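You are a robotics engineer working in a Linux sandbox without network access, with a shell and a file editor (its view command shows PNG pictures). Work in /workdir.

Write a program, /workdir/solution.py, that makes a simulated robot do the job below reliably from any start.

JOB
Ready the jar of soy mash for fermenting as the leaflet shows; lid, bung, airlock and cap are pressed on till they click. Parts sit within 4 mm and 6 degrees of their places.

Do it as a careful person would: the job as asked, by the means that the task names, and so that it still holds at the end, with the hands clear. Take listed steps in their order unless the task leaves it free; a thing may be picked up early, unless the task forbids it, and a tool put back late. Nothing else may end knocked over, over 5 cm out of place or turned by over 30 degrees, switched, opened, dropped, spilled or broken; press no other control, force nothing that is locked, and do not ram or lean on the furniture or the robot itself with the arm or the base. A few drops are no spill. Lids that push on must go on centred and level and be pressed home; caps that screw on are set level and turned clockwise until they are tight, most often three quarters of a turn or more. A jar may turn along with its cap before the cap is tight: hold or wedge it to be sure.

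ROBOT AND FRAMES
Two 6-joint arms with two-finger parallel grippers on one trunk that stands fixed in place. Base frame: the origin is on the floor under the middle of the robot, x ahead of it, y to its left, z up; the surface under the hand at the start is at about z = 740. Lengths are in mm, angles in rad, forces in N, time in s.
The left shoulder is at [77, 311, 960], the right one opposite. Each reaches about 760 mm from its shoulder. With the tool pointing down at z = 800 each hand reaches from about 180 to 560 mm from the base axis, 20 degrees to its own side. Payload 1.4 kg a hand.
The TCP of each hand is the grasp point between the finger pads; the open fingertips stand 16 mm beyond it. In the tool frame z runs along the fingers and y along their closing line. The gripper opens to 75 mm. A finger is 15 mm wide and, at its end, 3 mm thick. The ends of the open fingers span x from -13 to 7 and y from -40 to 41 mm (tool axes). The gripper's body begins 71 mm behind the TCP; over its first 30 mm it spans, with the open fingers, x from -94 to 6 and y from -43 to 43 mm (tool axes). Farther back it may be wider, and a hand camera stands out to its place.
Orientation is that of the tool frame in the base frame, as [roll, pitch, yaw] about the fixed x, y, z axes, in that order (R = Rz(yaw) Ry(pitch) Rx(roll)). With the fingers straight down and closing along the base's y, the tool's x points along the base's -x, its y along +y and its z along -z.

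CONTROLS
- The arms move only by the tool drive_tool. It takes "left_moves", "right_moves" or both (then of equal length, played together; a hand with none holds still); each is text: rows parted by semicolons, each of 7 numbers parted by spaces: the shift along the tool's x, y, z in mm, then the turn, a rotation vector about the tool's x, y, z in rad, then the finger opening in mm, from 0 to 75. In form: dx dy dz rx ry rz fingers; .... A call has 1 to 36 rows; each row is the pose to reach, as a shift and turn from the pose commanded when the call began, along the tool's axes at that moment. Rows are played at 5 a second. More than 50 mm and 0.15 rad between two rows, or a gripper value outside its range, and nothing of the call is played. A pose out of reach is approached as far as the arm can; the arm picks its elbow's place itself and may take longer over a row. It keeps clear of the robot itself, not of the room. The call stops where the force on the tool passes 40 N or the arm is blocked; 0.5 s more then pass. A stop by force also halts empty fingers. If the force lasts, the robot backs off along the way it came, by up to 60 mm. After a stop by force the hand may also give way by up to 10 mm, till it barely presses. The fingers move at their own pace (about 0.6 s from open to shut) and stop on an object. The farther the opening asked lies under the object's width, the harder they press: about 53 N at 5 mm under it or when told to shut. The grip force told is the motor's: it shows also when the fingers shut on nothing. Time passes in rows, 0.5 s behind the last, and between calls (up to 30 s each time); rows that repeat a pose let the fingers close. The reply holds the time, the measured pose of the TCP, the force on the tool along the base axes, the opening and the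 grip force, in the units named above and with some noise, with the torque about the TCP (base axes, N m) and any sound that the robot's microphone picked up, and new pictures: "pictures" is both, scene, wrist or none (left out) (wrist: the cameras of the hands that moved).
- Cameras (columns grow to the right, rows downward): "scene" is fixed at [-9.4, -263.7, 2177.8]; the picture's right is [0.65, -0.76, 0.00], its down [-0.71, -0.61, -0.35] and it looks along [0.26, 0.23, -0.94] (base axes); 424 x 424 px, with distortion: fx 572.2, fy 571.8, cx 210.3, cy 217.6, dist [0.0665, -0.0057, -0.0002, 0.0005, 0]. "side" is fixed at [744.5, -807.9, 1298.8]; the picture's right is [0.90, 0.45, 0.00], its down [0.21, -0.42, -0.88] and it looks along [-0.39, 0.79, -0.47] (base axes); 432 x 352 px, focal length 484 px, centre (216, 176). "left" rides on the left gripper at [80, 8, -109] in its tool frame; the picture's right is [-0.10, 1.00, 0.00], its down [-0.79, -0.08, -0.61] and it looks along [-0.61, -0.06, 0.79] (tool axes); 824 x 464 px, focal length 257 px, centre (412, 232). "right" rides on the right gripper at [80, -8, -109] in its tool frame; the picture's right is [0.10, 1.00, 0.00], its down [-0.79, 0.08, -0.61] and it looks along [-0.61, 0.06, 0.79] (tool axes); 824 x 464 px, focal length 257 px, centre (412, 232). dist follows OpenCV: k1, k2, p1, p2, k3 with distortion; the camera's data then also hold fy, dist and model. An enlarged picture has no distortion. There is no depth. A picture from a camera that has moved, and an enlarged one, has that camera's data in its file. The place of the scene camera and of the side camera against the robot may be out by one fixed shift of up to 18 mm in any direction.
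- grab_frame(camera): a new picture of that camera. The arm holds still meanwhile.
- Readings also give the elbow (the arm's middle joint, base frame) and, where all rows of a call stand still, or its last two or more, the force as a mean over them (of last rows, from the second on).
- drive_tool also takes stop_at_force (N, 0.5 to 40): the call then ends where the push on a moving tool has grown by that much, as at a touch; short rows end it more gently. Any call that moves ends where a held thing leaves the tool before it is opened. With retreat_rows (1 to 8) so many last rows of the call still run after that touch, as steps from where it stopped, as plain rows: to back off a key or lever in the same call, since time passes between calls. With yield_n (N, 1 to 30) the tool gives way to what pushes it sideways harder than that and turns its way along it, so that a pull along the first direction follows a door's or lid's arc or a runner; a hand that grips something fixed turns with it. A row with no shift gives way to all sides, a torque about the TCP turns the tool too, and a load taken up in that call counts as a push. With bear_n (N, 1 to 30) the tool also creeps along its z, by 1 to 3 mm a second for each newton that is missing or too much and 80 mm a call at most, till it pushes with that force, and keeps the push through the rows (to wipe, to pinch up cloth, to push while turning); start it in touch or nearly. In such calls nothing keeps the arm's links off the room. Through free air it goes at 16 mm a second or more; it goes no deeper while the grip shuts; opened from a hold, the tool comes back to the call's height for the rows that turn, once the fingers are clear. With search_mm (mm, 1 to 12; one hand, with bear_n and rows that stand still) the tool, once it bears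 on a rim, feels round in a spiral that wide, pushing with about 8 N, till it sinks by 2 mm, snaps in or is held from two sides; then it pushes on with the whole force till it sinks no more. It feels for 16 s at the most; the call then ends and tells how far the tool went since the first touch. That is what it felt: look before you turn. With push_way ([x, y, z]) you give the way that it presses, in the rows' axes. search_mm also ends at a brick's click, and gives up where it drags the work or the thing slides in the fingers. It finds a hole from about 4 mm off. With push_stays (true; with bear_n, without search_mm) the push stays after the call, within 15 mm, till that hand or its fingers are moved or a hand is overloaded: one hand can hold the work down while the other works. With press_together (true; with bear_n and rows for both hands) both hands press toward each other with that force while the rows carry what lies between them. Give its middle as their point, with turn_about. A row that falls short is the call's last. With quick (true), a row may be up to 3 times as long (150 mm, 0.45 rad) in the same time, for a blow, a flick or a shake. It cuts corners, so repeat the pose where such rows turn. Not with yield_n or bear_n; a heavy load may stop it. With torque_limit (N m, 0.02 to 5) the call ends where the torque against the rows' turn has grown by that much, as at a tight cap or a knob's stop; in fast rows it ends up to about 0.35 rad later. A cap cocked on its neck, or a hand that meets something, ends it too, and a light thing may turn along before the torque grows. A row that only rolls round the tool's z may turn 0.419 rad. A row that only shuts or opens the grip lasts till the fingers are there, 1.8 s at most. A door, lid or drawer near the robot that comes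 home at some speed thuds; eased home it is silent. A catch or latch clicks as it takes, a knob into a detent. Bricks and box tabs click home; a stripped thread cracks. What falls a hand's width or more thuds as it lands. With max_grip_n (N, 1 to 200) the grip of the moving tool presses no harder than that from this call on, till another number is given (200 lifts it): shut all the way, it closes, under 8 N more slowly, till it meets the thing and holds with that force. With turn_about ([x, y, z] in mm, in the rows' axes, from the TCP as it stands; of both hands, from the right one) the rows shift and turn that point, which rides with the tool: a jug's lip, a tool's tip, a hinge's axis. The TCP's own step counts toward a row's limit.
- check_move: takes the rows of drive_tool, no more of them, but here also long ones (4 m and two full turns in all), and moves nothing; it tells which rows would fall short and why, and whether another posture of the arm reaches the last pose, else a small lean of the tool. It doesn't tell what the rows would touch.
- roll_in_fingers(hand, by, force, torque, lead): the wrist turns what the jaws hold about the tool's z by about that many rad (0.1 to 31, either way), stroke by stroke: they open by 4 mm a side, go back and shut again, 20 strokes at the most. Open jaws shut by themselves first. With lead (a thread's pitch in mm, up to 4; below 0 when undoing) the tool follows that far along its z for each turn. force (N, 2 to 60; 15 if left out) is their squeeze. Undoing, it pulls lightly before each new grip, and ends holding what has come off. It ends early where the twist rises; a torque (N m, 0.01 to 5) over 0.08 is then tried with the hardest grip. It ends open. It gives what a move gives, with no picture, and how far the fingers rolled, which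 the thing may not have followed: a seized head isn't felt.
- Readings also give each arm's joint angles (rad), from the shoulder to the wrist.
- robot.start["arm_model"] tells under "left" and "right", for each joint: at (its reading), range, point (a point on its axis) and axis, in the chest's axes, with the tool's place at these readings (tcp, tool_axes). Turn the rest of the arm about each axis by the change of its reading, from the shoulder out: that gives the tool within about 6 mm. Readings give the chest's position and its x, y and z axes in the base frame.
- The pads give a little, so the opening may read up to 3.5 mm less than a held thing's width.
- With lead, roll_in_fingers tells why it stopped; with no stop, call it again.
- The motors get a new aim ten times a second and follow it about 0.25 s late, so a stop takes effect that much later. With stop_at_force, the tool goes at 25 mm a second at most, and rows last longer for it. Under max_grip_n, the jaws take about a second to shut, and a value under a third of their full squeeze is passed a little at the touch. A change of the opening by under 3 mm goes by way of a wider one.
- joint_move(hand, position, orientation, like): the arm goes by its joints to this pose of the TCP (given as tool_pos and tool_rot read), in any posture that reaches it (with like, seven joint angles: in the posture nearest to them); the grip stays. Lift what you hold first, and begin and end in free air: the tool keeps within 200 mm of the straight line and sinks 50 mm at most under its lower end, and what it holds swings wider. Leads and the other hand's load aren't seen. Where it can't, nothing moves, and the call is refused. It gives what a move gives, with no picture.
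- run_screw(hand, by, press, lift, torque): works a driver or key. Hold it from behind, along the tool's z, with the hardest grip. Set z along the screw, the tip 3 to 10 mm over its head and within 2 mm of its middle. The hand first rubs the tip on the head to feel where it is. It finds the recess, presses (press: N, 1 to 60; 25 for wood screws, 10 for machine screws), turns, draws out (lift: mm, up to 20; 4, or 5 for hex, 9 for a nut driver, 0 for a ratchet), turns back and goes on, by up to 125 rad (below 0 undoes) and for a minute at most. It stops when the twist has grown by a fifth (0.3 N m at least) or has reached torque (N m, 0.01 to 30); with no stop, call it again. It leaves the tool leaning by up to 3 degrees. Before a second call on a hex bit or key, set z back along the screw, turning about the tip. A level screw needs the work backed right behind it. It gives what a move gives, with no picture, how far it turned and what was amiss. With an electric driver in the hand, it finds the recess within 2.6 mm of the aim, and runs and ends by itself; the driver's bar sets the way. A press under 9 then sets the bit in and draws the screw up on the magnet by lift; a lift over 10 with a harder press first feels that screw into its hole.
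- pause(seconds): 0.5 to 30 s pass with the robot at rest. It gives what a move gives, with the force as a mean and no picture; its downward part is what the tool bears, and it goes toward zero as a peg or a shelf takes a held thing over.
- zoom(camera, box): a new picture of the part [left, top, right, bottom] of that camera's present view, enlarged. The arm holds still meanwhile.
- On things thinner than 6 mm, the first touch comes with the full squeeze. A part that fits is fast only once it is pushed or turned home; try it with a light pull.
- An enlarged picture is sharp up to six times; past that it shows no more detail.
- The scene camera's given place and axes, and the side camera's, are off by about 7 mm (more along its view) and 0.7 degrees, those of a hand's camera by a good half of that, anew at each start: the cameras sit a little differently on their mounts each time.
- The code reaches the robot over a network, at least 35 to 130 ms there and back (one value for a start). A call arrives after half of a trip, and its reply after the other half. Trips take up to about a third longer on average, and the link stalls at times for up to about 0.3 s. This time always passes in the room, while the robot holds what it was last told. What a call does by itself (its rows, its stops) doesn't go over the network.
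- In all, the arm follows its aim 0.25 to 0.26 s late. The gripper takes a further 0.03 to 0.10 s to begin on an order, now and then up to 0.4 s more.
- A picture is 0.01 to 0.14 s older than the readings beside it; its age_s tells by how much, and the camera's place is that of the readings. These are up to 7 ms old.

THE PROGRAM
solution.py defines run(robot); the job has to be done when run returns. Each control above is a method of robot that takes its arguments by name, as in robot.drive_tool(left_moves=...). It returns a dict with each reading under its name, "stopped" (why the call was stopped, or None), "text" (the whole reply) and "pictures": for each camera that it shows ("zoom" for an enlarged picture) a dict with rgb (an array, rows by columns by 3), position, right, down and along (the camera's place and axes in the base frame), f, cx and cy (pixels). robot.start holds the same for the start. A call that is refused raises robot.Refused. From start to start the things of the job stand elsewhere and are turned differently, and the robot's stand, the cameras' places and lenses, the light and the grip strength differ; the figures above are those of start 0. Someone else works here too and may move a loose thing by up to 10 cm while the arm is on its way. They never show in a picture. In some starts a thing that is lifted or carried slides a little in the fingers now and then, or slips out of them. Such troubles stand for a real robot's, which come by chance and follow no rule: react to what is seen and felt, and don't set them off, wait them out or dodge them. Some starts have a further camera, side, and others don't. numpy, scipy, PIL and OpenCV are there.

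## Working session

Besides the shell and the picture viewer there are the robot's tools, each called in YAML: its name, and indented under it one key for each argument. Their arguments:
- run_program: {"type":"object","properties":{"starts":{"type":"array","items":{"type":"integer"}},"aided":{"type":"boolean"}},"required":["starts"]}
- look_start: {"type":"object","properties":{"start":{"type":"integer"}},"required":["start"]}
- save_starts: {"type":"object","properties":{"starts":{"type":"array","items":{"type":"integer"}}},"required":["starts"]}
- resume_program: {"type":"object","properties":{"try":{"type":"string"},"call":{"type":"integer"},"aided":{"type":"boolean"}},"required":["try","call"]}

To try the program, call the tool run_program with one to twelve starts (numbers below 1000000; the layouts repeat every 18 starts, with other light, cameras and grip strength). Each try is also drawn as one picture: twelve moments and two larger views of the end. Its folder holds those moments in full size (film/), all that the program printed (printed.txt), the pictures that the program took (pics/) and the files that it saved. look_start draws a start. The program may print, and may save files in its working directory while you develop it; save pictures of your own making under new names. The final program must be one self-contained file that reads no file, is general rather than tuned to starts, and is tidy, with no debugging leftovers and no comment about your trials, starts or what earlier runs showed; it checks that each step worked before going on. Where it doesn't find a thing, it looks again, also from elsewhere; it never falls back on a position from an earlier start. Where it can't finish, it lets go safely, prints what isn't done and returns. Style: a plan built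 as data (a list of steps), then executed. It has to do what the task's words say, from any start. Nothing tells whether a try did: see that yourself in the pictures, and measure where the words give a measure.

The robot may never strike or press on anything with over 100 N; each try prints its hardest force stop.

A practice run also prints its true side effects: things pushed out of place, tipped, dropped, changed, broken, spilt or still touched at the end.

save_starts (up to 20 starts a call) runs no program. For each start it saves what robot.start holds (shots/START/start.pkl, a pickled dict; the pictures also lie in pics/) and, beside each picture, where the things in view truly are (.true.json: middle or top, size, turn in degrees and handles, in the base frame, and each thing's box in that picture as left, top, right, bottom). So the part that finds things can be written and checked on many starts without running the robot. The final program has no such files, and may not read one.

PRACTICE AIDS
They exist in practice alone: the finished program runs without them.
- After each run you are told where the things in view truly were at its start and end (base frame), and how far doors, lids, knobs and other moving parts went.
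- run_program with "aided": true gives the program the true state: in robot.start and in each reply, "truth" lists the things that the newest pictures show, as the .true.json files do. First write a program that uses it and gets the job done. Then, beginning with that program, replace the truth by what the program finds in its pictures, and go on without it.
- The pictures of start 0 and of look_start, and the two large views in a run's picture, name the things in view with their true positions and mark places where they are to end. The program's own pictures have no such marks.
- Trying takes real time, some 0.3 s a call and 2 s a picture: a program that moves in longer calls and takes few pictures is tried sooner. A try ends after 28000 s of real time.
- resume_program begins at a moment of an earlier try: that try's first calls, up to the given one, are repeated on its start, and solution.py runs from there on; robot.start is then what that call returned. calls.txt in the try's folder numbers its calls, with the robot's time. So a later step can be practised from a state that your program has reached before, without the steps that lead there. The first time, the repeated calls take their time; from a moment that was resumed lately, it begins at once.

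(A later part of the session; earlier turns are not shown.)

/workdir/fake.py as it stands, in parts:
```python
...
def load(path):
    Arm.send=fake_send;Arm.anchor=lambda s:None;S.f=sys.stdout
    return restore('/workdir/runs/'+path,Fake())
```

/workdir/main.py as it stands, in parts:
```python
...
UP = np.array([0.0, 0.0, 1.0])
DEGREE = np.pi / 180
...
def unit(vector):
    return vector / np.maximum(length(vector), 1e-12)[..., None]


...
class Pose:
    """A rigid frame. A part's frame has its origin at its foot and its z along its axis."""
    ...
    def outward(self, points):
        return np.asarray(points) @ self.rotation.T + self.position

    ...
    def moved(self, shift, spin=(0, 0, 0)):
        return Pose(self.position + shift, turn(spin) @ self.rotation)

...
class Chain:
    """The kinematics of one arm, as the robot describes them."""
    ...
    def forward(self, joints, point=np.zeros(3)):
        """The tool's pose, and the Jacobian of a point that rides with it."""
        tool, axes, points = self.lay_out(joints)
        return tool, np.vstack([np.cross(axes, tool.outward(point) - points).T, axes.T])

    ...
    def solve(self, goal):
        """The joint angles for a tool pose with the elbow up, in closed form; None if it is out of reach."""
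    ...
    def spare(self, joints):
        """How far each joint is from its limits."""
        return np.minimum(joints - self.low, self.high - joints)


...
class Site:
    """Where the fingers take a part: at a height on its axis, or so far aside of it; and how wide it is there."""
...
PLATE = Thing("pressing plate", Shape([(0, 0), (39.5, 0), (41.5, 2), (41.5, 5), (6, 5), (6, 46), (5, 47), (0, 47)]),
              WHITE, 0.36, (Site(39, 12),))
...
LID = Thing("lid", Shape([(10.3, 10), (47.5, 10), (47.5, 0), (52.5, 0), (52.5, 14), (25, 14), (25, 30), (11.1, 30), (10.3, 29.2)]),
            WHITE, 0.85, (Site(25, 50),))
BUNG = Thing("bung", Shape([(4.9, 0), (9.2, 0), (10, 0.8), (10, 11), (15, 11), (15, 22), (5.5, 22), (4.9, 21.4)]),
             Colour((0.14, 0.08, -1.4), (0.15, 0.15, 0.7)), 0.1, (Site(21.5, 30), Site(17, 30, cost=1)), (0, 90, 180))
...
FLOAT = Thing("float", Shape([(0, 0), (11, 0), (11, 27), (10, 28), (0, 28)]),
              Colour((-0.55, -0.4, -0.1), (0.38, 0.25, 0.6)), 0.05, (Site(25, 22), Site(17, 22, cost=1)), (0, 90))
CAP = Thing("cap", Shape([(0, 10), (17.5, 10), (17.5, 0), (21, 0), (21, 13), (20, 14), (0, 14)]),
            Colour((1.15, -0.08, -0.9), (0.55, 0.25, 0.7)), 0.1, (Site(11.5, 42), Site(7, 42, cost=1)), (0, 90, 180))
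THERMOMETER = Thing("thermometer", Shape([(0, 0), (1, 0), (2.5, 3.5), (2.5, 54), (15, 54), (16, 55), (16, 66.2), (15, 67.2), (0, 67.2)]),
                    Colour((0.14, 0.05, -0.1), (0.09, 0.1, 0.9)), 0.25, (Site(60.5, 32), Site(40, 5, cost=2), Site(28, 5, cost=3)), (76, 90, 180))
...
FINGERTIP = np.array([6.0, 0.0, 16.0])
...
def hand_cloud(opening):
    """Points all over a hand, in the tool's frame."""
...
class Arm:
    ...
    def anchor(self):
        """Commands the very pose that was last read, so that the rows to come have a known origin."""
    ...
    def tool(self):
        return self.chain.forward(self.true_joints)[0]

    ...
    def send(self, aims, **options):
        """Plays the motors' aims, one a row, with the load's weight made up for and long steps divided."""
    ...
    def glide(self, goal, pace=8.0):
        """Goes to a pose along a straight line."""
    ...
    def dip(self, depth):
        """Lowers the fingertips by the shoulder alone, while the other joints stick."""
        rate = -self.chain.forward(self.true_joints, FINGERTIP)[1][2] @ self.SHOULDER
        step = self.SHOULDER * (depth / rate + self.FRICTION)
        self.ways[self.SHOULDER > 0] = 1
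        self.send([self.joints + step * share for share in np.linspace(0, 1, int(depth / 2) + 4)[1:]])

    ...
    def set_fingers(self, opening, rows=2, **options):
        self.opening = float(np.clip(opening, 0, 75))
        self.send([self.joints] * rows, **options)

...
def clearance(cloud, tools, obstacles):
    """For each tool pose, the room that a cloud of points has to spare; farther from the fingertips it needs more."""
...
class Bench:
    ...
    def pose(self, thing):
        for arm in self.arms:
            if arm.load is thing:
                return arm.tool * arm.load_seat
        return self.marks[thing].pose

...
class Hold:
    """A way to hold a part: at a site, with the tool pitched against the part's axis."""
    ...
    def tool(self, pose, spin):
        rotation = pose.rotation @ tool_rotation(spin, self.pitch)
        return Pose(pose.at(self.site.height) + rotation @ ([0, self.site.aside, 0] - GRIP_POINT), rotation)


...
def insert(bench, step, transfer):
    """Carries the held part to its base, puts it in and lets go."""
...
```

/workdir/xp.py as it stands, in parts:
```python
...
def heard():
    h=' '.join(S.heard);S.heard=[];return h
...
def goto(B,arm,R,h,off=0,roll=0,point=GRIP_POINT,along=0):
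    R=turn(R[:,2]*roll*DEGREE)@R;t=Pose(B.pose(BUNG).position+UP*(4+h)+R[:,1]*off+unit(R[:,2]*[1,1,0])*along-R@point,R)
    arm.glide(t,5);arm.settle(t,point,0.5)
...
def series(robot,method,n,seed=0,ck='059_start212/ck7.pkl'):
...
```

```bash
cd /workdir; ls runs/071_start228 | head; grep -n -i "pop\|snap" runs/071_start228/calls.txt | cut -c1-300; sed -n 1,3p runs/071_start228/calls.txt | cut -c1-400; cat seg.sh
```

```text
calls.txt
film
film.png
pics
printed.txt
solution.py
1 0.8 s joint_move
2 2.6 s drive_tool
3 3.5 s joint_move
#!/bin/bash
# seg.sh run fromcall tocall [width]
awk -v a=$2 -v b=$3 '{n=substr($1,2)+0; if(n>=a&&n<=b) print}' /workdir/runs/$1/trace.txt | grep -v vsTruth | cut -c1-${4:-170}
```

View /workdir/runs/071_start219/film.png

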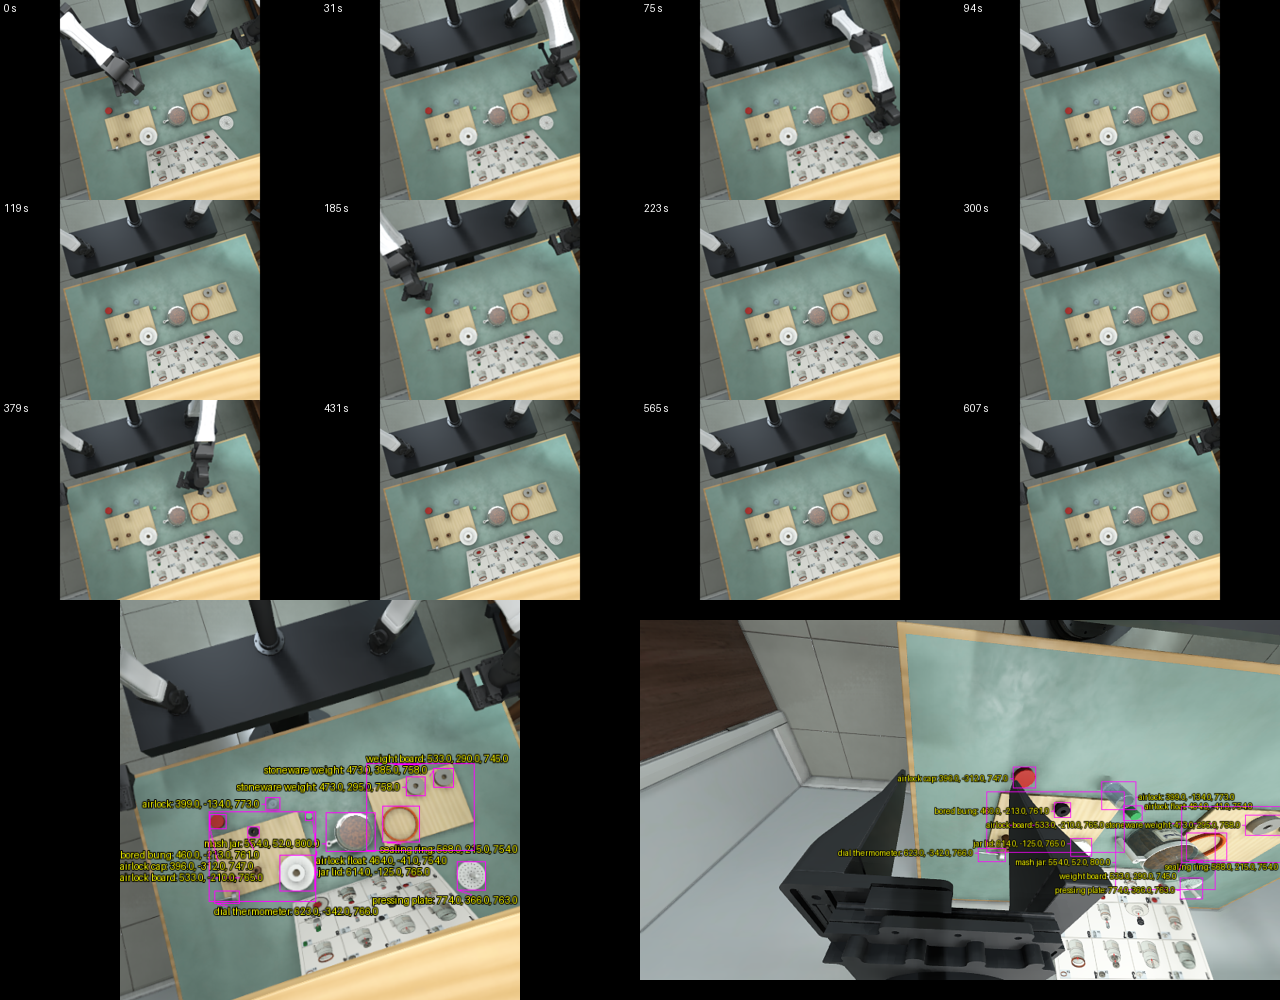

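```bash
cd /workdir && cat fake.py | head -40; cat t44.py; cat > t46.py <<'EOF'
from ld import *
import pickle
start=pickle.load(open('shots/3/start.pkl','rb'))
ch=Chain(start,'left')
print(ch.low,ch.high,ch.rest);print(ch.points,ch.axes,ch.tool.position)
for part,h in (PLATE,39),(LID,25),(CAP,11.5),(FLOAT,25),(THERMOMETER,16):
  for p in range(30,80,6):
    out=[]
    for elbow in .53,.4,.3,.2,.1:
        best=0
        for x in range(600,860,2):
            hold=Hold(Site(h,12),p*DEGREE);t=hold.tool(Pose([x,311,740]),0.0);j=ch.solve(t)
            if j is not None and j[2]-(ch.low[2]-.45)>elbow and np.delete(ch.spare(j),2).min()>.08: best=x;jj=j
        out.append(best)
    print(part.name,p,out,'clear %.1f'%clearance(hand_cloud(22),[t],[])[0],jj.round(2))
EOF
python3 t46.py
```

```text
import hooks
from hooks import *
class Fake:
    Refused=KeyError;start={}
ROWS=[]
def fake_send(self,aims,**o):
    self.joints=aims[-1].copy();ROWS.append(np.array(aims))
def load(path):
    Arm.send=fake_send;Arm.anchor=lambda s:None;S.f=sys.stdout
    return restore('/workdir/runs/'+path,Fake())
from fake import *
for p in sys.argv[1:]:
    b=load(p);b.fixtures=b.fixtures;t=time.time()
    try: main.plan_transfer(b,PLAN[len(b.done)])
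    except Setback: pass
for a in b.arms:
    b.move(a,a.parking);b.move(a,a.offside);print(a.true_joints.round(2).tolist(),a.chain.spare(a.true_joints).round(2).tolist(),a.chain.solve(a.parking).round(2).tolist())
    print(clearance(hand_cloud(75),[a.tool],TRUNK),a.tool.outward(hand_cloud(75)).min(0),a.tool.outward(hand_cloud(75)).max(0),length(a.tool.outward(hand_cloud(75))[:,None]-a.chain.links(a.true_joints)[::3]).min())
[-2.58 -1.54  0.48 -1.54  0.03 -2.06] [3.02 2.06 3.05 1.54 3.11 2.06] [-0.54  0.08  1.71  1.34  1.58 -0.53]
[[  60.1  300.   919.1]
 [  77.3  310.2  960. ]
 [  95.6  321.2 1223.1]
 [ 312.1  450.5 1228. ]
 [ 346.5  471.1 1154.3]
 [ 312.6  451.3 1118.7]] [[ 0.    0.   -1.  ]
 [-0.51  0.86  0.  ]
 [-0.51  0.86  0.  ]
 [-0.51  0.86  0.  ]
 [ 0.86  0.51  0.01]
 [-0.   -0.01  1.  ]] [268.7 452.9 987.6]
pressing plate 30 [672, 676, 678, 678, 678] clear 30.3 [-0.02  1.39  0.37  0.85  1.56 -0.02]
pressing plate 36 [696, 702, 704, 704, 704] clear 30.2 [-0.02  1.43  0.35  0.74  1.56 -0.02]
pressing plate 42 [722, 726, 728, 728, 728] clear 30.2 [-0.02  1.44  0.37  0.6   1.56 -0.01]
pressing plate 48 [744, 748, 750, 750, 750] clear 30.3 [-0.02  1.45  0.41  0.45  1.56 -0.01]
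pressing plate 54 [764, 768, 770, 772, 772] clear 19.2 [-0.02  1.53  0.31  0.36  1.56 -0.01]
pressing plate 60 [782, 786, 788, 790, 790] clear 3.7 [-0.02  1.57  0.3   0.22  1.55 -0.01]
pressing plate 66 [798, 802, 804, 804, 804] clear -11.5 [-0.02  1.58  0.38  0.03  1.55 -0.01]
pressing plate 72 [808, 814, 816, 816, 816] clear -26.2 [-0.02  1.63  0.35 -0.1   1.55 -0.01]
pressing plate 78 [816, 822, 824, 824, 824] clear -40.3 [-0.02  1.69  0.34 -0.25  1.55 -0.  ]
lid 30 [672, 678, 678, 680, 680] clear 16.3 [-0.02  1.44  0.33  0.85  1.56 -0.02]
lid 36 [698, 702, 704, 704, 704] clear 16.2 [-0.02  1.42  0.41  0.68  1.56 -0.02]
lid 42 [722, 726, 728, 728, 728] clear 16.2 [-0.02  1.45  0.41  0.55  1.56 -0.01]
lid 48 [744, 748, 750, 752, 752] clear 16.3 [-0.02  1.54  0.28  0.48  1.56 -0.01]
lid 54 [764, 768, 770, 772, 772] clear 5.2 [-0.02  1.57  0.29  0.34  1.56 -0.01]
lid 60 [782, 786, 788, 788, 788] clear -10.3 [-0.02  1.55  0.4   0.14  1.55 -0.01]
lid 66 [796, 800, 802, 802, 802] clear -25.5 [-0.02  1.59  0.42 -0.01  1.55 -0.01]
lid 72 [808, 812, 814, 814, 814] clear -40.2 [-0.02  1.66  0.36 -0.13  1.55 -0.01]
lid 78 [814, 818, 820, 822, 822] clear -54.3 [-0.02  1.74  0.29 -0.25  1.55 -0.  ]
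cap 30 [674, 678, 680, 680, 680] clear 2.8 [-0.02  1.44  0.39  0.79  1.56 -0.02]
cap 36 [698, 704, 704, 706, 706] clear 2.7 [-0.02  1.49  0.33  0.69  1.56 -0.02]
cap 42 [722, 726, 728, 730, 730] clear 2.7 [-0.02  1.53  0.3   0.58  1.56 -0.01]
cap 48 [744, 748, 750, 752, 752] clear 2.8 [-0.02  1.57  0.28  0.46  1.56 -0.01]
cap 54 [764, 768, 770, 770, 770] clear -8.3 [-0.02  1.54  0.4   0.26  1.56 -0.01]
cap 60 [780, 786, 788, 788, 788] clear -23.8 [-0.02  1.61  0.34  0.15  1.55 -0.01]
cap 66 [794, 798, 800, 802, 802] clear -39.0 [-0.02  1.66  0.32  0.01  1.55 -0.01]
cap 72 [804, 810, 812, 812, 812] clear -53.7 [-0.02  1.69  0.35 -0.15  1.55 -0.01]
cap 78 [812, 816, 818, 818, 818] clear -67.8 [-0.02  1.72  0.38 -0.32  1.55 -0.  ]
float 30 [672, 678, 678, 680, 680] clear 16.3 [-0.02  1.44  0.33  0.85  1.56 -0.02]
float 36 [698, 702, 704, 704, 704] clear 16.2 [-0.02  1.42  0.41  0.68  1.56 -0.02]
float 42 [722, 726, 728, 728, 728] clear 16.2 [-0.02  1.45  0.41  0.55  1.56 -0.01]
float 48 [744, 748, 750, 752, 752] clear 16.3 [-0.02  1.54  0.28  0.48  1.56 -0.01]
float 54 [764, 768, 770, 772, 772] clear 5.2 [-0.02  1.57  0.29  0.34  1.56 -0.01]
float 60 [782, 786, 788, 788, 788] clear -10.3 [-0.02  1.55  0.4   0.14  1.55 -0.01]
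float 66 [796, 800, 802, 802, 802] clear -25.5 [-0.02  1.59  0.42 -0.01  1.55 -0.01]
float 72 [808, 812, 814, 814, 814] clear -40.2 [-0.02  1.66  0.36 -0.13  1.55 -0.01]
float 78 [814, 818, 820, 822, 822] clear -54.3 [-0.02  1.74  0.29 -0.25  1.55 -0.  ]
thermometer 30 [674, 678, 680, 680, 680] clear 7.3 [-0.02  1.44  0.38  0.81  1.56 -0.02]
thermometer 36 [698, 702, 704, 706, 706] clear 7.2 [-0.02  1.49  0.31  0.71  1.56 -0.02]
thermometer 42 [722, 726, 728, 730, 730] clear 7.2 [-0.02  1.52  0.29  0.6   1.56 -0.01]
thermometer 48 [744, 748, 750, 752, 752] clear 7.3 [-0.02  1.55  0.29  0.46  1.56 -0.01]
thermometer 54 [764, 768, 770, 770, 770] clear -3.8 [-0.02  1.53  0.41  0.26  1.56 -0.01]
thermometer 60 [782, 786, 788, 788, 788] clear -19.3 [-0.02  1.59  0.36  0.14  1.55 -0.01]
thermometer 66 [796, 800, 802, 802, 802] clear -34.5 [-0.02  1.63  0.36 -0.    1.55 -0.01]
thermometer 72 [806, 810, 812, 812, 812] clear -49.2 [-0.02  1.66  0.39 -0.17  1.55 -0.01]
thermometer 78 [812, 816, 818, 820, 820] clear -63.3 [-0.02  1.75  0.31 -0.28  1.55 -0.  ]
```

```bash
cd /workdir && awk 'NR>=295 && NR<=430 {printf "%s:%.1f%s ", $1, $2-p, substr($4,1,1)} {p=$2}' runs/071_start228/calls.txt; echo; echo; grep -n "" runs/070_start211/trace.txt | grep -E "STEP|press|fingers|heard" | sed -n '/STEP 6/,$p' | cut -c1-150; ls runs/071_start228/pics | wc -l; ls runs/071_start228/pics | tail -70 | tr '\n' ' '
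```

```text
295:1.4d 296:1.9d 297:1.8d 298:1.0d 299:7.0d 300:0.1z 301:3.7d 302:2.3d 303:1.3d 304:1.5d 305:2.0d 306:2.1d 307:6.2d 308:2.7d 309:0.1z 310:1.0z 311:1.7d 312:1.4d 313:1.5d 314:1.2d 315:1.2d 316:1.2d 317:1.3d 318:0.1z 319:0.4z 320:2.5d 321:2.0d 322:1.5d 323:1.0d 324:2.5d 325:1.0d 326:0.1z 327:0.7z 328:8.7d 329:2.8d 330:0.1z 331:4.2d 332:1.2d 333:1.2d 334:1.1d 335:2.7d 336:4.2d 337:1.0d 338:1.3d 339:1.2d 340:1.0d 341:3.2d 342:4.3d 343:1.0d 344:1.2d 345:1.2d 346:1.3d 347:1.0d 348:2.8d 349:4.2d 350:1.0d 351:3.3d 352:1.0d 353:9.5d 354:3.2d 355:0.1z 356:3.9d 357:2.8d 358:1.2d 359:1.2d 360:1.0d 361:2.1d 362:2.0d 363:8.2d 364:3.2d 365:2.3d 366:0.2z 367:1.1z 368:2.0d 369:1.5d 370:1.2d 371:1.3d 372:1.2d 373:1.2d 374:0.1z 375:0.6z 376:2.8d 377:1.6d 378:1.0d 379:2.3d 380:1.0d 381:0.2z 382:0.8z 383:10.3d 384:3.6d 385:0.1z 386:3.7d 387:2.3d 388:1.3d 389:1.2d 390:1.6d 391:2.0d 392:2.0d 393:8.1d 394:3.5d 395:4.5d 396:0.1z 397:1.2z 398:2.4d 399:1.4d 400:1.3d 401:1.2d 402:0.1z 403:0.7z 404:2.0d 405:1.2d 406:1.3d 407:1.3d 408:1.2d 409:0.1z 410:0.8z 411:2.7d 412:1.3d 413:1.0d 414:2.4d 415:1.1d 416:0.1z 417:0.7z 418:8.7d 419:0.1z 420:1.7d 421:1.8d 422:1.4d 423:1.6d 424:4.2d 425:4.3d 426:4.2d 427:4.3d 428:1.9d 429:1.0d 430:9.2d 

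265:[279 458] === STEP 6 airlock real 371 cpu 60
270:[285 475] fingers 0 -> 32.6 ff52.6 tool [ 610.6 -319.5  796.6] F [ 0.3 -0.2 -0.2]
293:[317 520] fingers 53 -> 52.5 ff0.0 tool [546.   62.6 938. ] F [-0.1  0.2 -0.7]
294:[319 523] fingers 75 -> 74.9 ff0.0 tool [545.   60.3 975.8] F [1.  2.4 0.5]
304:[326 538] fingers 48 -> 47.2 ff0.0 tool [546.   59.1 897.6] F [ 0.3 -0.3  0.2]
305:[327 542] fingers 0 -> 34.2 ff2.2 tool [545.6  59.5 897.6] F [ 0.  -0.2 -0.1]
306:[328 546] CALL drive_tool None ['heard: snap']
307:[328 546] press 3.5 moved [-1.   0.9 -3.2] F [-0.7 -1.6  0.5] clicked True
308:[329 547] fingers 48 -> 48.0 ff0.2 tool [544.6  60.3 894. ] F [-0.2  0.3  0.7]
309:[331 551] fingers 75 -> 74.9 ff0.1 tool [544.7  59.8 961.2] F [-0.2 -1.1 -0.4]
310:[331 551] === STEP 7 float real 444 cpu 70
315:[339 570] fingers 0 -> 20.3 ff53.3 tool [ 499.  -293.8  782.3] F [ 0.1 -0.4  0.8]
331:[365 610] fingers 40 -> 40.2 ff0.1 tool [545.9  62.  958.9] F [-0.8 -1.  -0.1]
332:[367 613] fingers 75 -> 74.8 ff0.1 tool [545.3  61.5 986. ] F [2.2 1.8 0.1]
344:[393 640] === STEP 7 float real 520 cpu 85
350:[398 663] === STEP 8 cap real 533 cpu 88
355:[406 684] fingers 0 -> 40.5 ff53.2 tool [ 437.1 -134.9  769.8] F [-0.4  0.1 -1.4]
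382:[440 741] fingers 60 -> 60.0 ff0.1 tool [545.8  62.6 952.8] F [-2.4 -2.2 -0.8]
383:[442 744] fingers 75 -> 75.2 ff0.0 tool [545.1  62.2 979.8] F [-3.1 -1.4 -1.8]
392:[447 755] fingers 0 -> 0.3 ff40.5 tool [546.8  60.2 971.7] F [-0.4  0.7  0.1]
396:[453 766] press 2.5 moved [-0.   0.3  0.5] F [1.2 0.8 0.4] clicked False
397:[454 770] press 4 moved [ 0.1  0.2 -0.1] F [0.3 0.2 0.3] clicked False
398:[455 774] CALL drive_tool None ['heard: snap']
399:[455 774] press 6 moved [-0.   0.2  0.4] F [1.  1.4 0.5] clicked True
400:[457 777] fingers 75 -> 74.8 ff0.0 tool [542.1  56.1 967.7] F [0.1 0.4 0.2]
401:[457 777] === STEP 9 thermometer real 632 cpu 102
406:[466 815] fingers 0 -> 3.7 ff53.0 tool [ 456.  -290.4  793.6] F [1.1 0.  0.2]
408:[472 833] fingers 24 -> 23.8 ff0.2 tool [ 276.6 -323.7  767. ] F [ 0.1  0.5 -0.4]
409:[474 836] fingers 75 -> 74.4 ff0.1 tool [ 276.6 -323.1  795.2] F [-0.6 -0.8 -0.4]
417:[483 861] fingers 0 -> 30.5 ff52.7 tool [ 273.8 -362.2  761.6] F [ 0.1 -0.6 -0.1]
443:[516 916] fingers 50 -> 50.4 ff0.1 tool [543.2 -12.3 827.3] F [-0.9 -0.1  0.1]
444:[518 920] fingers 75 -> 75.0 ff0.2 tool [543.3 -10.9 885.9] F [-1.9 -0.3 -0.3]
266
331_zoom.json 331_zoom.png 340_zoom.json 340_zoom.png 350_zoom.json 350_zoom.png 351_zoom.json 351_zoom.png 359_zoom.json 359_zoom.png 360_zoom.json 360_zoom.png 367_zoom.json 367_zoom.png 368_zoom.json 368_zoom.png 372_zoom.json 372_zoom.png 398_zoom.json 398_zoom.png 410_zoom.json 410_zoom.png 411_zoom.json 411_zoom.png 418_zoom.json 418_zoom.png 419_zoom.json 419_zoom.png 426_zoom.json 426_zoom.png 427_zoom.json 427_zoom.png 430_zoom.json 430_zoom.png 442_zoom.json 442_zoom.png 443_zoom.json 443_zoom.png 448_zoom.json 448_zoom.png 449_zoom.json 449_zoom.png 455_zoom.json 455_zoom.png 456_zoom.json 456_zoom.png 462_zoom.json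 462_zoom.png 463_zoom.json 463_zoom.png 466_zoom.json 466_zoom.png 479_zoom.json 479_zoom.png 491_zoom.json 491_zoom.png 492_zoom.json 492_zoom.png 493_zoom.json 493_zoom.png 494_zoom.json 494_zoom.png 501_zoom.json 501_zoom.png 502_zoom.json 502_zoom.png 510_zoom.json 510_zoom.png 511_zoom.json 511_zoom.png 
```

```bash
cd /workdir && awk 'NR>=255 && NR<=400 {printf "%s:%.1f%s ", $1, $2-p, substr($4,1,1)} {p=$2}' runs/070_start211/calls.txt; echo; cat xp.py
```

```text
255:1.1d 256:1.2d 257:1.3d 258:1.1d 259:1.2d 260:1.1d 261:0.1z 262:0.4z 263:2.6d 264:1.4d 265:1.0d 266:1.9d 267:1.0d 268:0.0z 269:0.7z 270:2.1d 271:1.8d 272:1.1d 273:1.2d 274:1.3d 275:1.2d 276:1.5d 277:4.2d 278:1.8d 279:1.4d 280:8.3d 281:0.1z 282:3.4d 283:2.4d 284:1.1d 285:1.5d 286:2.0d 287:2.0d 288:6.5d 289:2.8d 290:0.0z 291:1.0z 292:2.0d 293:1.2d 294:1.1d 295:1.2d 296:1.1d 297:1.2d 298:1.1d 299:1.2d 300:1.1d 301:1.2d 302:1.2d 303:1.1d 304:1.2d 305:0.0z 306:0.5z 307:1.7d 308:1.3d 309:1.1d 310:1.2d 311:1.1d 312:0.1z 313:0.5z 314:2.4d 315:2.0d 316:1.8d 317:0.9d 318:2.4d 319:0.9d 320:0.1z 321:0.8z 322:7.9d 323:0.0z 324:4.0d 325:1.2d 326:0.9d 327:3.6d 328:4.1d 329:1.0d 330:3.4d 331:0.9d 332:8.9d 333:0.7d 334:0.1z 335:3.4d 336:2.7d 337:1.2d 338:1.1d 339:1.0d 340:1.9d 341:2.0d 342:8.0d 343:1.4d 344:2.1d 345:0.1z 346:0.8z 347:2.1d 348:1.4d 349:1.1d 350:1.2d 351:1.1d 352:1.2d 353:1.2d 354:1.2d 355:1.2d 356:1.1d 357:1.2d 358:1.1d 359:1.2d 360:1.1d 361:0.1z 362:0.6z 363:2.6d 364:1.8d 365:1.0d 366:1.9d 367:1.0d 368:0.1z 369:0.7z 370:0.8z 371:1.0z 372:3.5d 373:1.3d 374:4.6d 375:7.6d 376:3.6d 377:3.6d 378:0.0g 379:0.1z 380:0.1z 381:0.0z 382:0.1z 383:0.1z 384:0.0z 385:0.1z 386:0.1z 387:0.0z 388:0.1z 389:0.1z 390:0.1z 391:0.0z 392:0.1z 393:0.0z 394:13.5d 395:0.7d 396:7.9d 397:0.1z 398:0.7z 399:9.6d 400:1.0d 
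import hooks
from hooks import *
def setup(robot,ck,side=1,opening=75):
    B=restore('/workdir/runs/'+ck,robot);arm=B.arms[side]
    for a in B.arms: a.read(robot.start)
    arm.opening=opening;arm.anchor();S.p0=arm.tool;B.forget_clicks();S.heard=[];S.worker=arm.side
    return B,arm
_read=Arm.read
def read(self,r):
    _read(self,r)
    for l in r['text'].split('\n'):
        if 'heard' in l and hasattr(S,'heard'): S.heard.append(l[7:])
Arm.read=read
def rep(arm,tag):
    r=S.last;print(tag,(S.p0.step_to(arm.tool)*[1,1,1,57,57,57]).round(1).tolist(),'F',r.get(arm.side+'_wrist_force'),'w',arm.width,S.heard);S.heard=[]
def grip_force(arm,n):
    arm.read(arm.robot.drive_tool(**{arm.side+'_moves':';'.join(['0 0 0 0 0 0 %g'%arm.opening]*4)},max_grip_n=n))
def grab_airlock(B,arm,n=None,h=50):
    tool=arm.tool.moved(B.pose(AIRLOCK).at(h)-arm.tool.outward(GRIP_POINT))
    arm.opening=46;arm.glide(raised(tool,30));arm.glide(tool,5);arm.settle(tool,GRIP_POINT,0.6)
    if n: grip_force(arm,n)
    arm.set_fingers(0);S.p0=arm.tool;rep(arm,'grip')
def wrench_ramp(arm,wrench,scales,point=GRIP_POINT):
    j0=arm.joints.copy();push=arm.chain.forward(arm.true_joints,point)[1].T@wrench/arm.STIFFNESS;hit=False
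    for k in scales:
        arm.send([j0+push*k+np.sign(push)*arm.FRICTION*(abs(push*k)>2e-3)]*3);hit=any('pop' in h for h in S.heard);rep(arm,'W%g'%k)
        if hit: break
    arm.send([j0]*3);return hit
def seen(B,arm,things):
    for t in things: B.marks[t]=Landmark(B.pose(t),3,6,0.08)
    for a in B.arms: B.look(a,things)
    print([(t.name,(B.pose(t).position-B.pose(LID).position).round(1).tolist()) for t in things])

def centre_press(B,arm,height=55,span=0,bias=(0,0),off=(0,0,0),forces=(4,7,11)):
    top=B.pose(AIRLOCK).at(height+2)+off;over=arm.tool.moved(top+3*UP-arm.tool.outward(FINGERTIP))
    arm.set_fingers(span);arm.glide(over.moved(18*UP));arm.settle(over.moved(15*UP),FINGERTIP,1.5);arm.glide(over,4);arm.settle(over,FINGERTIP,0.6);S.p0=over;rep(arm,'over')
    arm.dip(arm.tool.outward(FINGERTIP)[2]-top[2]+2);rep(arm,'dip')
    for f in forces:
        if B.clicked: break
        arm.press(f);rep(arm,'press%g'%f)
    arm.glide(raised(arm.tool,35),6);arm.set_fingers(75);rep(arm,'up');B.forget_clicks()
def truth(tag):
    print(tag,[(t['name'][-7:],t['centre'][2],t['tilt']) for t in S.truth if t['name'] in('bored bung','airlock','jar lid')])
def see(B,arm,tag): B.look(arm,[LID]);truth(tag)
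def out_in(B,arm):
    grab_airlock(B,arm);low=arm.tool
    arm.glide(low.moved(10*UP),2);rep(arm,'lifted')
    arm.set_fingers(50);arm.glide(raised(arm.tool,40),6);arm.set_fingers(75);rep(arm,'released')
def hover(B,arm,height=58,h=3):
    top=B.pose(AIRLOCK).at(height);over=arm.tool.moved(top+h*UP-arm.tool.outward(FINGERTIP))
    arm.set_fingers(0);arm.glide(over.moved(18*UP));arm.settle(over.moved(15*UP),FINGERTIP,1.5);arm.glide(over,4);arm.settle(over,FINGERTIP,0.6);S.p0=over.moved(-h*UP);rep(arm,'over')
def weak_trial(robot,G,h,forces,off=(0,0,0),after=None):
    B,arm=setup(robot,'047_start189/ck7.pkl')
    B.marks[AIRLOCK].pose=B.pose(AIRLOCK).moved(np.array(off,float))
    grab_airlock(B,arm,G,h=h);print(S.last['right_finger_force'])
    for f in forces:
        try: arm.press(f)
        except Setback as e: print(e);arm.anchor()
        rep(arm,'G%g press%g'%(G,f))
        if B.clicked: break
    if after: after(B,arm)
    arm.set_fingers(50);rep(arm,'open')
def level_trial(robot,G,h,forces,off=(0,0,0),roll=0,pitch=90,after=None):
    B,arm=setup(robot,'047_start189/ck7.pkl')
    tool=Hold(Site(h,34),pitch*DEGREE).tool(B.pose(AIRLOCK).moved(2*UP),36*DEGREE);tool=tool.moved(tool.rotation@off,tool.axis*roll*DEGREE)
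    B.move(arm,raised(tool,30));arm.opening=48;arm.glide(tool,5);arm.settle(tool,GRIP_POINT,0.6)
    grip_force(arm,G);S.p0=tool;rep(arm,'at');arm.set_fingers(0);rep(arm,'grip')
    for f in forces:
        try: arm.press(f)
        except Setback as e: print(e);arm.anchor()
        rep(arm,'G%g press%g'%(G,f))
        if B.clicked: break
    if after: after(B,arm)
    arm.set_fingers(50);rep(arm,'open')
def pinch_trial(B,arm,G,forces):
    arm.set_fingers(0,8,max_grip_n=G);S.p0=arm.tool;rep(arm,'G%g ff%s'%(G,S.last[arm.side+'_finger_force']))
    for f in forces:
        try: arm.press(f)
        except Setback as e: print(e);arm.anchor()
        rep(arm,' press%g'%f)
        if B.clicked or arm.tool.position[2]<S.p0.position[2]-4: break
    arm.set_fingers(48);c=B.clicked;B.forget_clicks();return c
def tr(B,arm):
    T=arm.robot.grab_frame(camera=arm.partner.side)['truth'];print([(t['name'][-4:],t['centre'][2],t['tilt']) for t in T if t['name'] in('bored bung','airlock','jar lid')])
def pull(B,arm):
    arm.set_fingers(0,8,max_grip_n=12);S.p0=arm.tool
    for f in 3,5,7,9,11,13:
        j=arm.joints.copy();push=arm.bearing(arm.true_joints,GRIP_POINT,f);slip=-arm.SHOULDER*arm.FRICTION
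        try: arm.send([j+push*s+slip for s in (0.3,0.6,0.8,1,1)]+[j]*2)
        except Setback as e: print(e);arm.anchor()
        hit=any('pop' in h for h in S.heard);rep(arm,'pull%g'%f)
        if hit: break
    arm.set_fingers(48)
def heard():
    h=' '.join(S.heard);S.heard=[];return h
def try_press(arm,f):
    try: arm.press(f)
    except Setback as e: arm.anchor()
def goto(B,arm,R,h,off=0,roll=0,point=GRIP_POINT,along=0):
    R=turn(R[:,2]*roll*DEGREE)@R;t=Pose(B.pose(BUNG).position+UP*(4+h)+R[:,1]*off+unit(R[:,2]*[1,1,0])*along-R@point,R)
    arm.glide(t,5);arm.settle(t,point,0.5)
def unlatch(B,arm,R):
    arm.set_fingers(48);goto(B,arm,R,27);arm.set_fingers(0,4,max_grip_n=12);heard();h=''
    for f in 7.5,8.2,9,10,11,13:
        j=arm.joints.copy();push=arm.bearing(arm.true_joints,GRIP_POINT,f);slip=-arm.SHOULDER*arm.FRICTION
        try: arm.send([j+push*s+slip for s in (0.3,0.6,0.8,1,1)]+[j]*2)
        except Setback as e: arm.anchor()
        h=heard()
        if 'pop' in h: break
    arm.set_fingers(48);return '%g:%s'%(f,h+heard())
def relook(B,arm):
    B.stand(BUNG,B.pose(BUNG).position,1.5);B.stand(AIRLOCK,B.pose(BUNG).position+4*UP,1.5);B.stand(LID,B.pose(BUNG).position-20*UP,1.5)
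    for a in arm,arm.partner: B.look(a,[BUNG,AIRLOCK])
    T={t['name']:t['centre'][2] for t in S.truth};return T.get('bored bung'),T.get('airlock')
def series(robot,method,n,seed=0,ck='059_start212/ck7.pkl'):
    B,arm=setup(robot,ck,opening=48);R=tool_rotation(np.arctan2(*arm.tool.axis[1::-1]),85*DEGREE);rng=np.random.default_rng(seed);out=[]
    for k in range(n):
        tag,h=method(B,arm,R,rng);out.append('%s %s'%(tag,h))
        if 'pop' in h:
            arm.set_fingers(48);goto(B,arm,R,25);arm.set_fingers(0,6,max_grip_n=2);try_press(arm,4.5);h=heard();out[-1]+=' AGAIN '+h
            if 'snap' not in h: break
        u=unlatch(B,arm,R)
        for _ in range(2):
            if u.count('snap')>=u.count('pop'): u=unlatch(B,arm,R)
        z=relook(B,arm)
        if z not in((881,907),(880,906)): out.append('%s %s'%(u,z))
        if z[0] is None or z[1] is None or z[0]>882 or abs(z[1]-907)>3: break
    print(len(out),'; '.join(out))
def m_pinch(G=1,h=25,so=0.8,sr=1.2):
    def m(B,arm,R,rng):
        off,roll=rng.normal(size=2)*[so,sr];goto(B,arm,R,h,off,roll);hh=arm.tool.outward(GRIP_POINT)[2]-B.pose(BUNG).position[2]-4
        arm.set_fingers(0,6,max_grip_n=G);heard()
        for f in 3.5,4.5:
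            try_press(arm,f);s=heard()
            if s: break
        arm.set_fingers(48);return '%.1f/%.1f/h%.0f/%g'%(off,roll,hh,f),s+heard()
    return m
def make_popped(B,arm,R):
    for k in range(4):
        if k: goto(B,arm,R,25)
        arm.set_fingers(0,8,max_grip_n=2);try_press(arm,3.5);a=heard();arm.set_fingers(48)
        u=unlatch(B,arm,R);z=relook(B,arm);print('pop try',a,u,z)
        if z[0] and z[0]>=882: return True
def shove(arm,F,point=FINGERTIP,hold=3,keep=False):
    j=arm.joints.copy();push=arm.chain.forward(arm.true_joints,point)[1][:3].T@F/arm.STIFFNESS;slip=np.sign(push)*arm.FRICTION*0.7*(abs(push)>0.01)
    try: arm.send([j+push*s+slip for s in list(np.linspace(0,1,8))+[1]*hold]+([] if keep else [j+push*s for s in (0.7,0.4,0.1)]+[j]*2))
    except Setback as e: print(e);arm.anchor()
```

```bash
cd /workdir; cat >> xp.py <<'EOF'
def press_dir(arm,F):
    push=arm.chain.forward(arm.true_joints,FINGERTIP)[1][:3].T@F/arm.STIFFNESS;slip=arm.SHOULDER*arm.FRICTION;j=arm.joints.copy()
    try: arm.send([j+push*s+slip for s in np.linspace(0,1.25,11).clip(max=1)]+[j+push*s-slip for s in np.linspace(0.8,-0.2,6).clip(0)]+[j])
    except Setback as e: arm.anchor()
def m_rim(along=19,lean=0.0,so=1.0,forces=(2.5,4,6,9),side=0):
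    def m(B,arm,R,rng):
        off,al=rng.normal(size=2)*so+[side,along]
        goto(B,arm,R,66+10,0,0,FINGERTIP,6);arm.set_fingers(0,max_grip_n=200)
        goto(B,arm,R,66+9,off,0,FINGERTIP,al);goto(B,arm,R,66+4,off,0,FINGERTIP,al)
        arm.dip(arm.tool.outward(FINGERTIP)[2]-B.pose(BUNG).position[2]-68);s=heard();f=0;z0=arm.tool.outward(FINGERTIP)[2]-B.pose(BUNG).position[2]-68
        for f in forces if not s else ():
            press_dir(arm,-f*(UP+lean*unit(R[:,2]*[1,1,0])));s=heard()
            if s: break
        arm.glide(arm.tool.moved(14*UP),6);arm.set_fingers(48);goto(B,arm,R,66+10,0,0,FINGERTIP,6)
        return '%.1f/%.1f/z%.1f/%g'%(off,al,z0,f),s+heard()
    return m
EOF
cat > solution.py <<'EOF'
import sys; sys.path.insert(0,'/workdir')
from xp import *
def run(robot):
    series(robot,m_rim(),10,seed=1)
EOF
```

```text
(no output)
```

resume_program:
  try: "059_start212"
  call: 311
  aided: true

```text
start 212: the program ran to its end; ended at 564 s after 28 calls; force stops 0; side effects: jar airlock is still touched; picture: runs/072_start212/film.png
truly, at the start (base frame, mm): mash jar middle [537.0, 52.0, 800.0], turned -83.0 degrees; pressing plate middle [654.0, 424.0, 770.0], turned -171.0 degrees; stoneware weight middle [473.0, 385.0, 758.0], turned -90.0 degrees; stoneware weight middle [473.0, 295.0, 758.0], turned -90.0 degrees; sealing ring middle [568.0, 215.0, 754.0], turned -90.0 degrees; airlock float middle [486.0, -388.0, 754.0], turned 24.0 degrees; dial thermometer middle [396.0, -134.0, 774.0], turned -125.0 degrees; jar lid middle [566.0, -111.0, 765.0], turned 167.0 degrees; bored bung middle [411.0, -292.0, 751.0], turned 143.0 degrees; airlock middle [368.0, -140.0, 773.0], turned 177.0 degrees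; airlock cap middle [436.0, -354.0, 753.0], turned 14.0 degrees; airlock board middle [533.0, -210.0, 765.0], turned -90.0 degrees; weight board middle [533.0, 290.0, 745.0], turned -90.0 degrees; gift box left front ear middle [273.0, -109.0, 581.0], turned to -0.0 degrees (shut 90.0, open 0.0); gift box left side middle [273.0, -7.0, 581.0], turned to 0.0 degrees (shut 90.0, open 0.0)
truly, at the end (base frame, mm): mash jar middle [537.0, 52.0, 800.0], turned -83.0 degrees; pressing plate middle [536.0, 70.0, 829.0], turned 128.0 degrees; stoneware weight middle [536.0, 69.0, 819.0], turned -125.0 degrees; stoneware weight middle [535.0, 69.0, 835.0], turned -111.0 degrees; sealing ring middle [536.0, 69.0, 844.0], turned -108.0 degrees; airlock float middle [486.0, -388.0, 754.0], turned 24.0 degrees; dial thermometer middle [396.0, -134.0, 774.0], turned -125.0 degrees; jar lid middle [535.0, 69.0, 865.0], turned 168.0 degrees; bored bung middle [535.0, 69.0, 881.0], turned 174.0 degrees; airlock middle [535.0, 69.0, 905.0], turned -175.0 degrees; airlock cap middle [436.0, -354.0, 753.0], turned 14.0 degrees; weight board middle [533.0, 290.0, 745.0], turned -90.0 degrees; jar leaflet middle [799.0, 87.0, 873.0], turned -90.0 degrees; airlock board middle [533.0, -210.0, 765.0], turned -90.0 degrees; gift box left side middle [273.0, -7.0, 581.0], turned to 0.0 degrees (shut 90.0, open 0.0); gift box left front ear middle [273.0, -109.0, 581.0], turned to -0.0 degrees (shut 90.0, open 0.0)
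truly, parts that move: gift box left front ear turns from 90 (shut) to 0 (open) degrees: -0 at the start, -0 to -0 on the way, -0 at the end; gift box left side turns from 90 (shut) to 0 (open) degrees: 0 at the start, 0 to 0 on the way, 0 at the end
1 0.3/19.8/z1.8/4 snap, pop AGAIN
```

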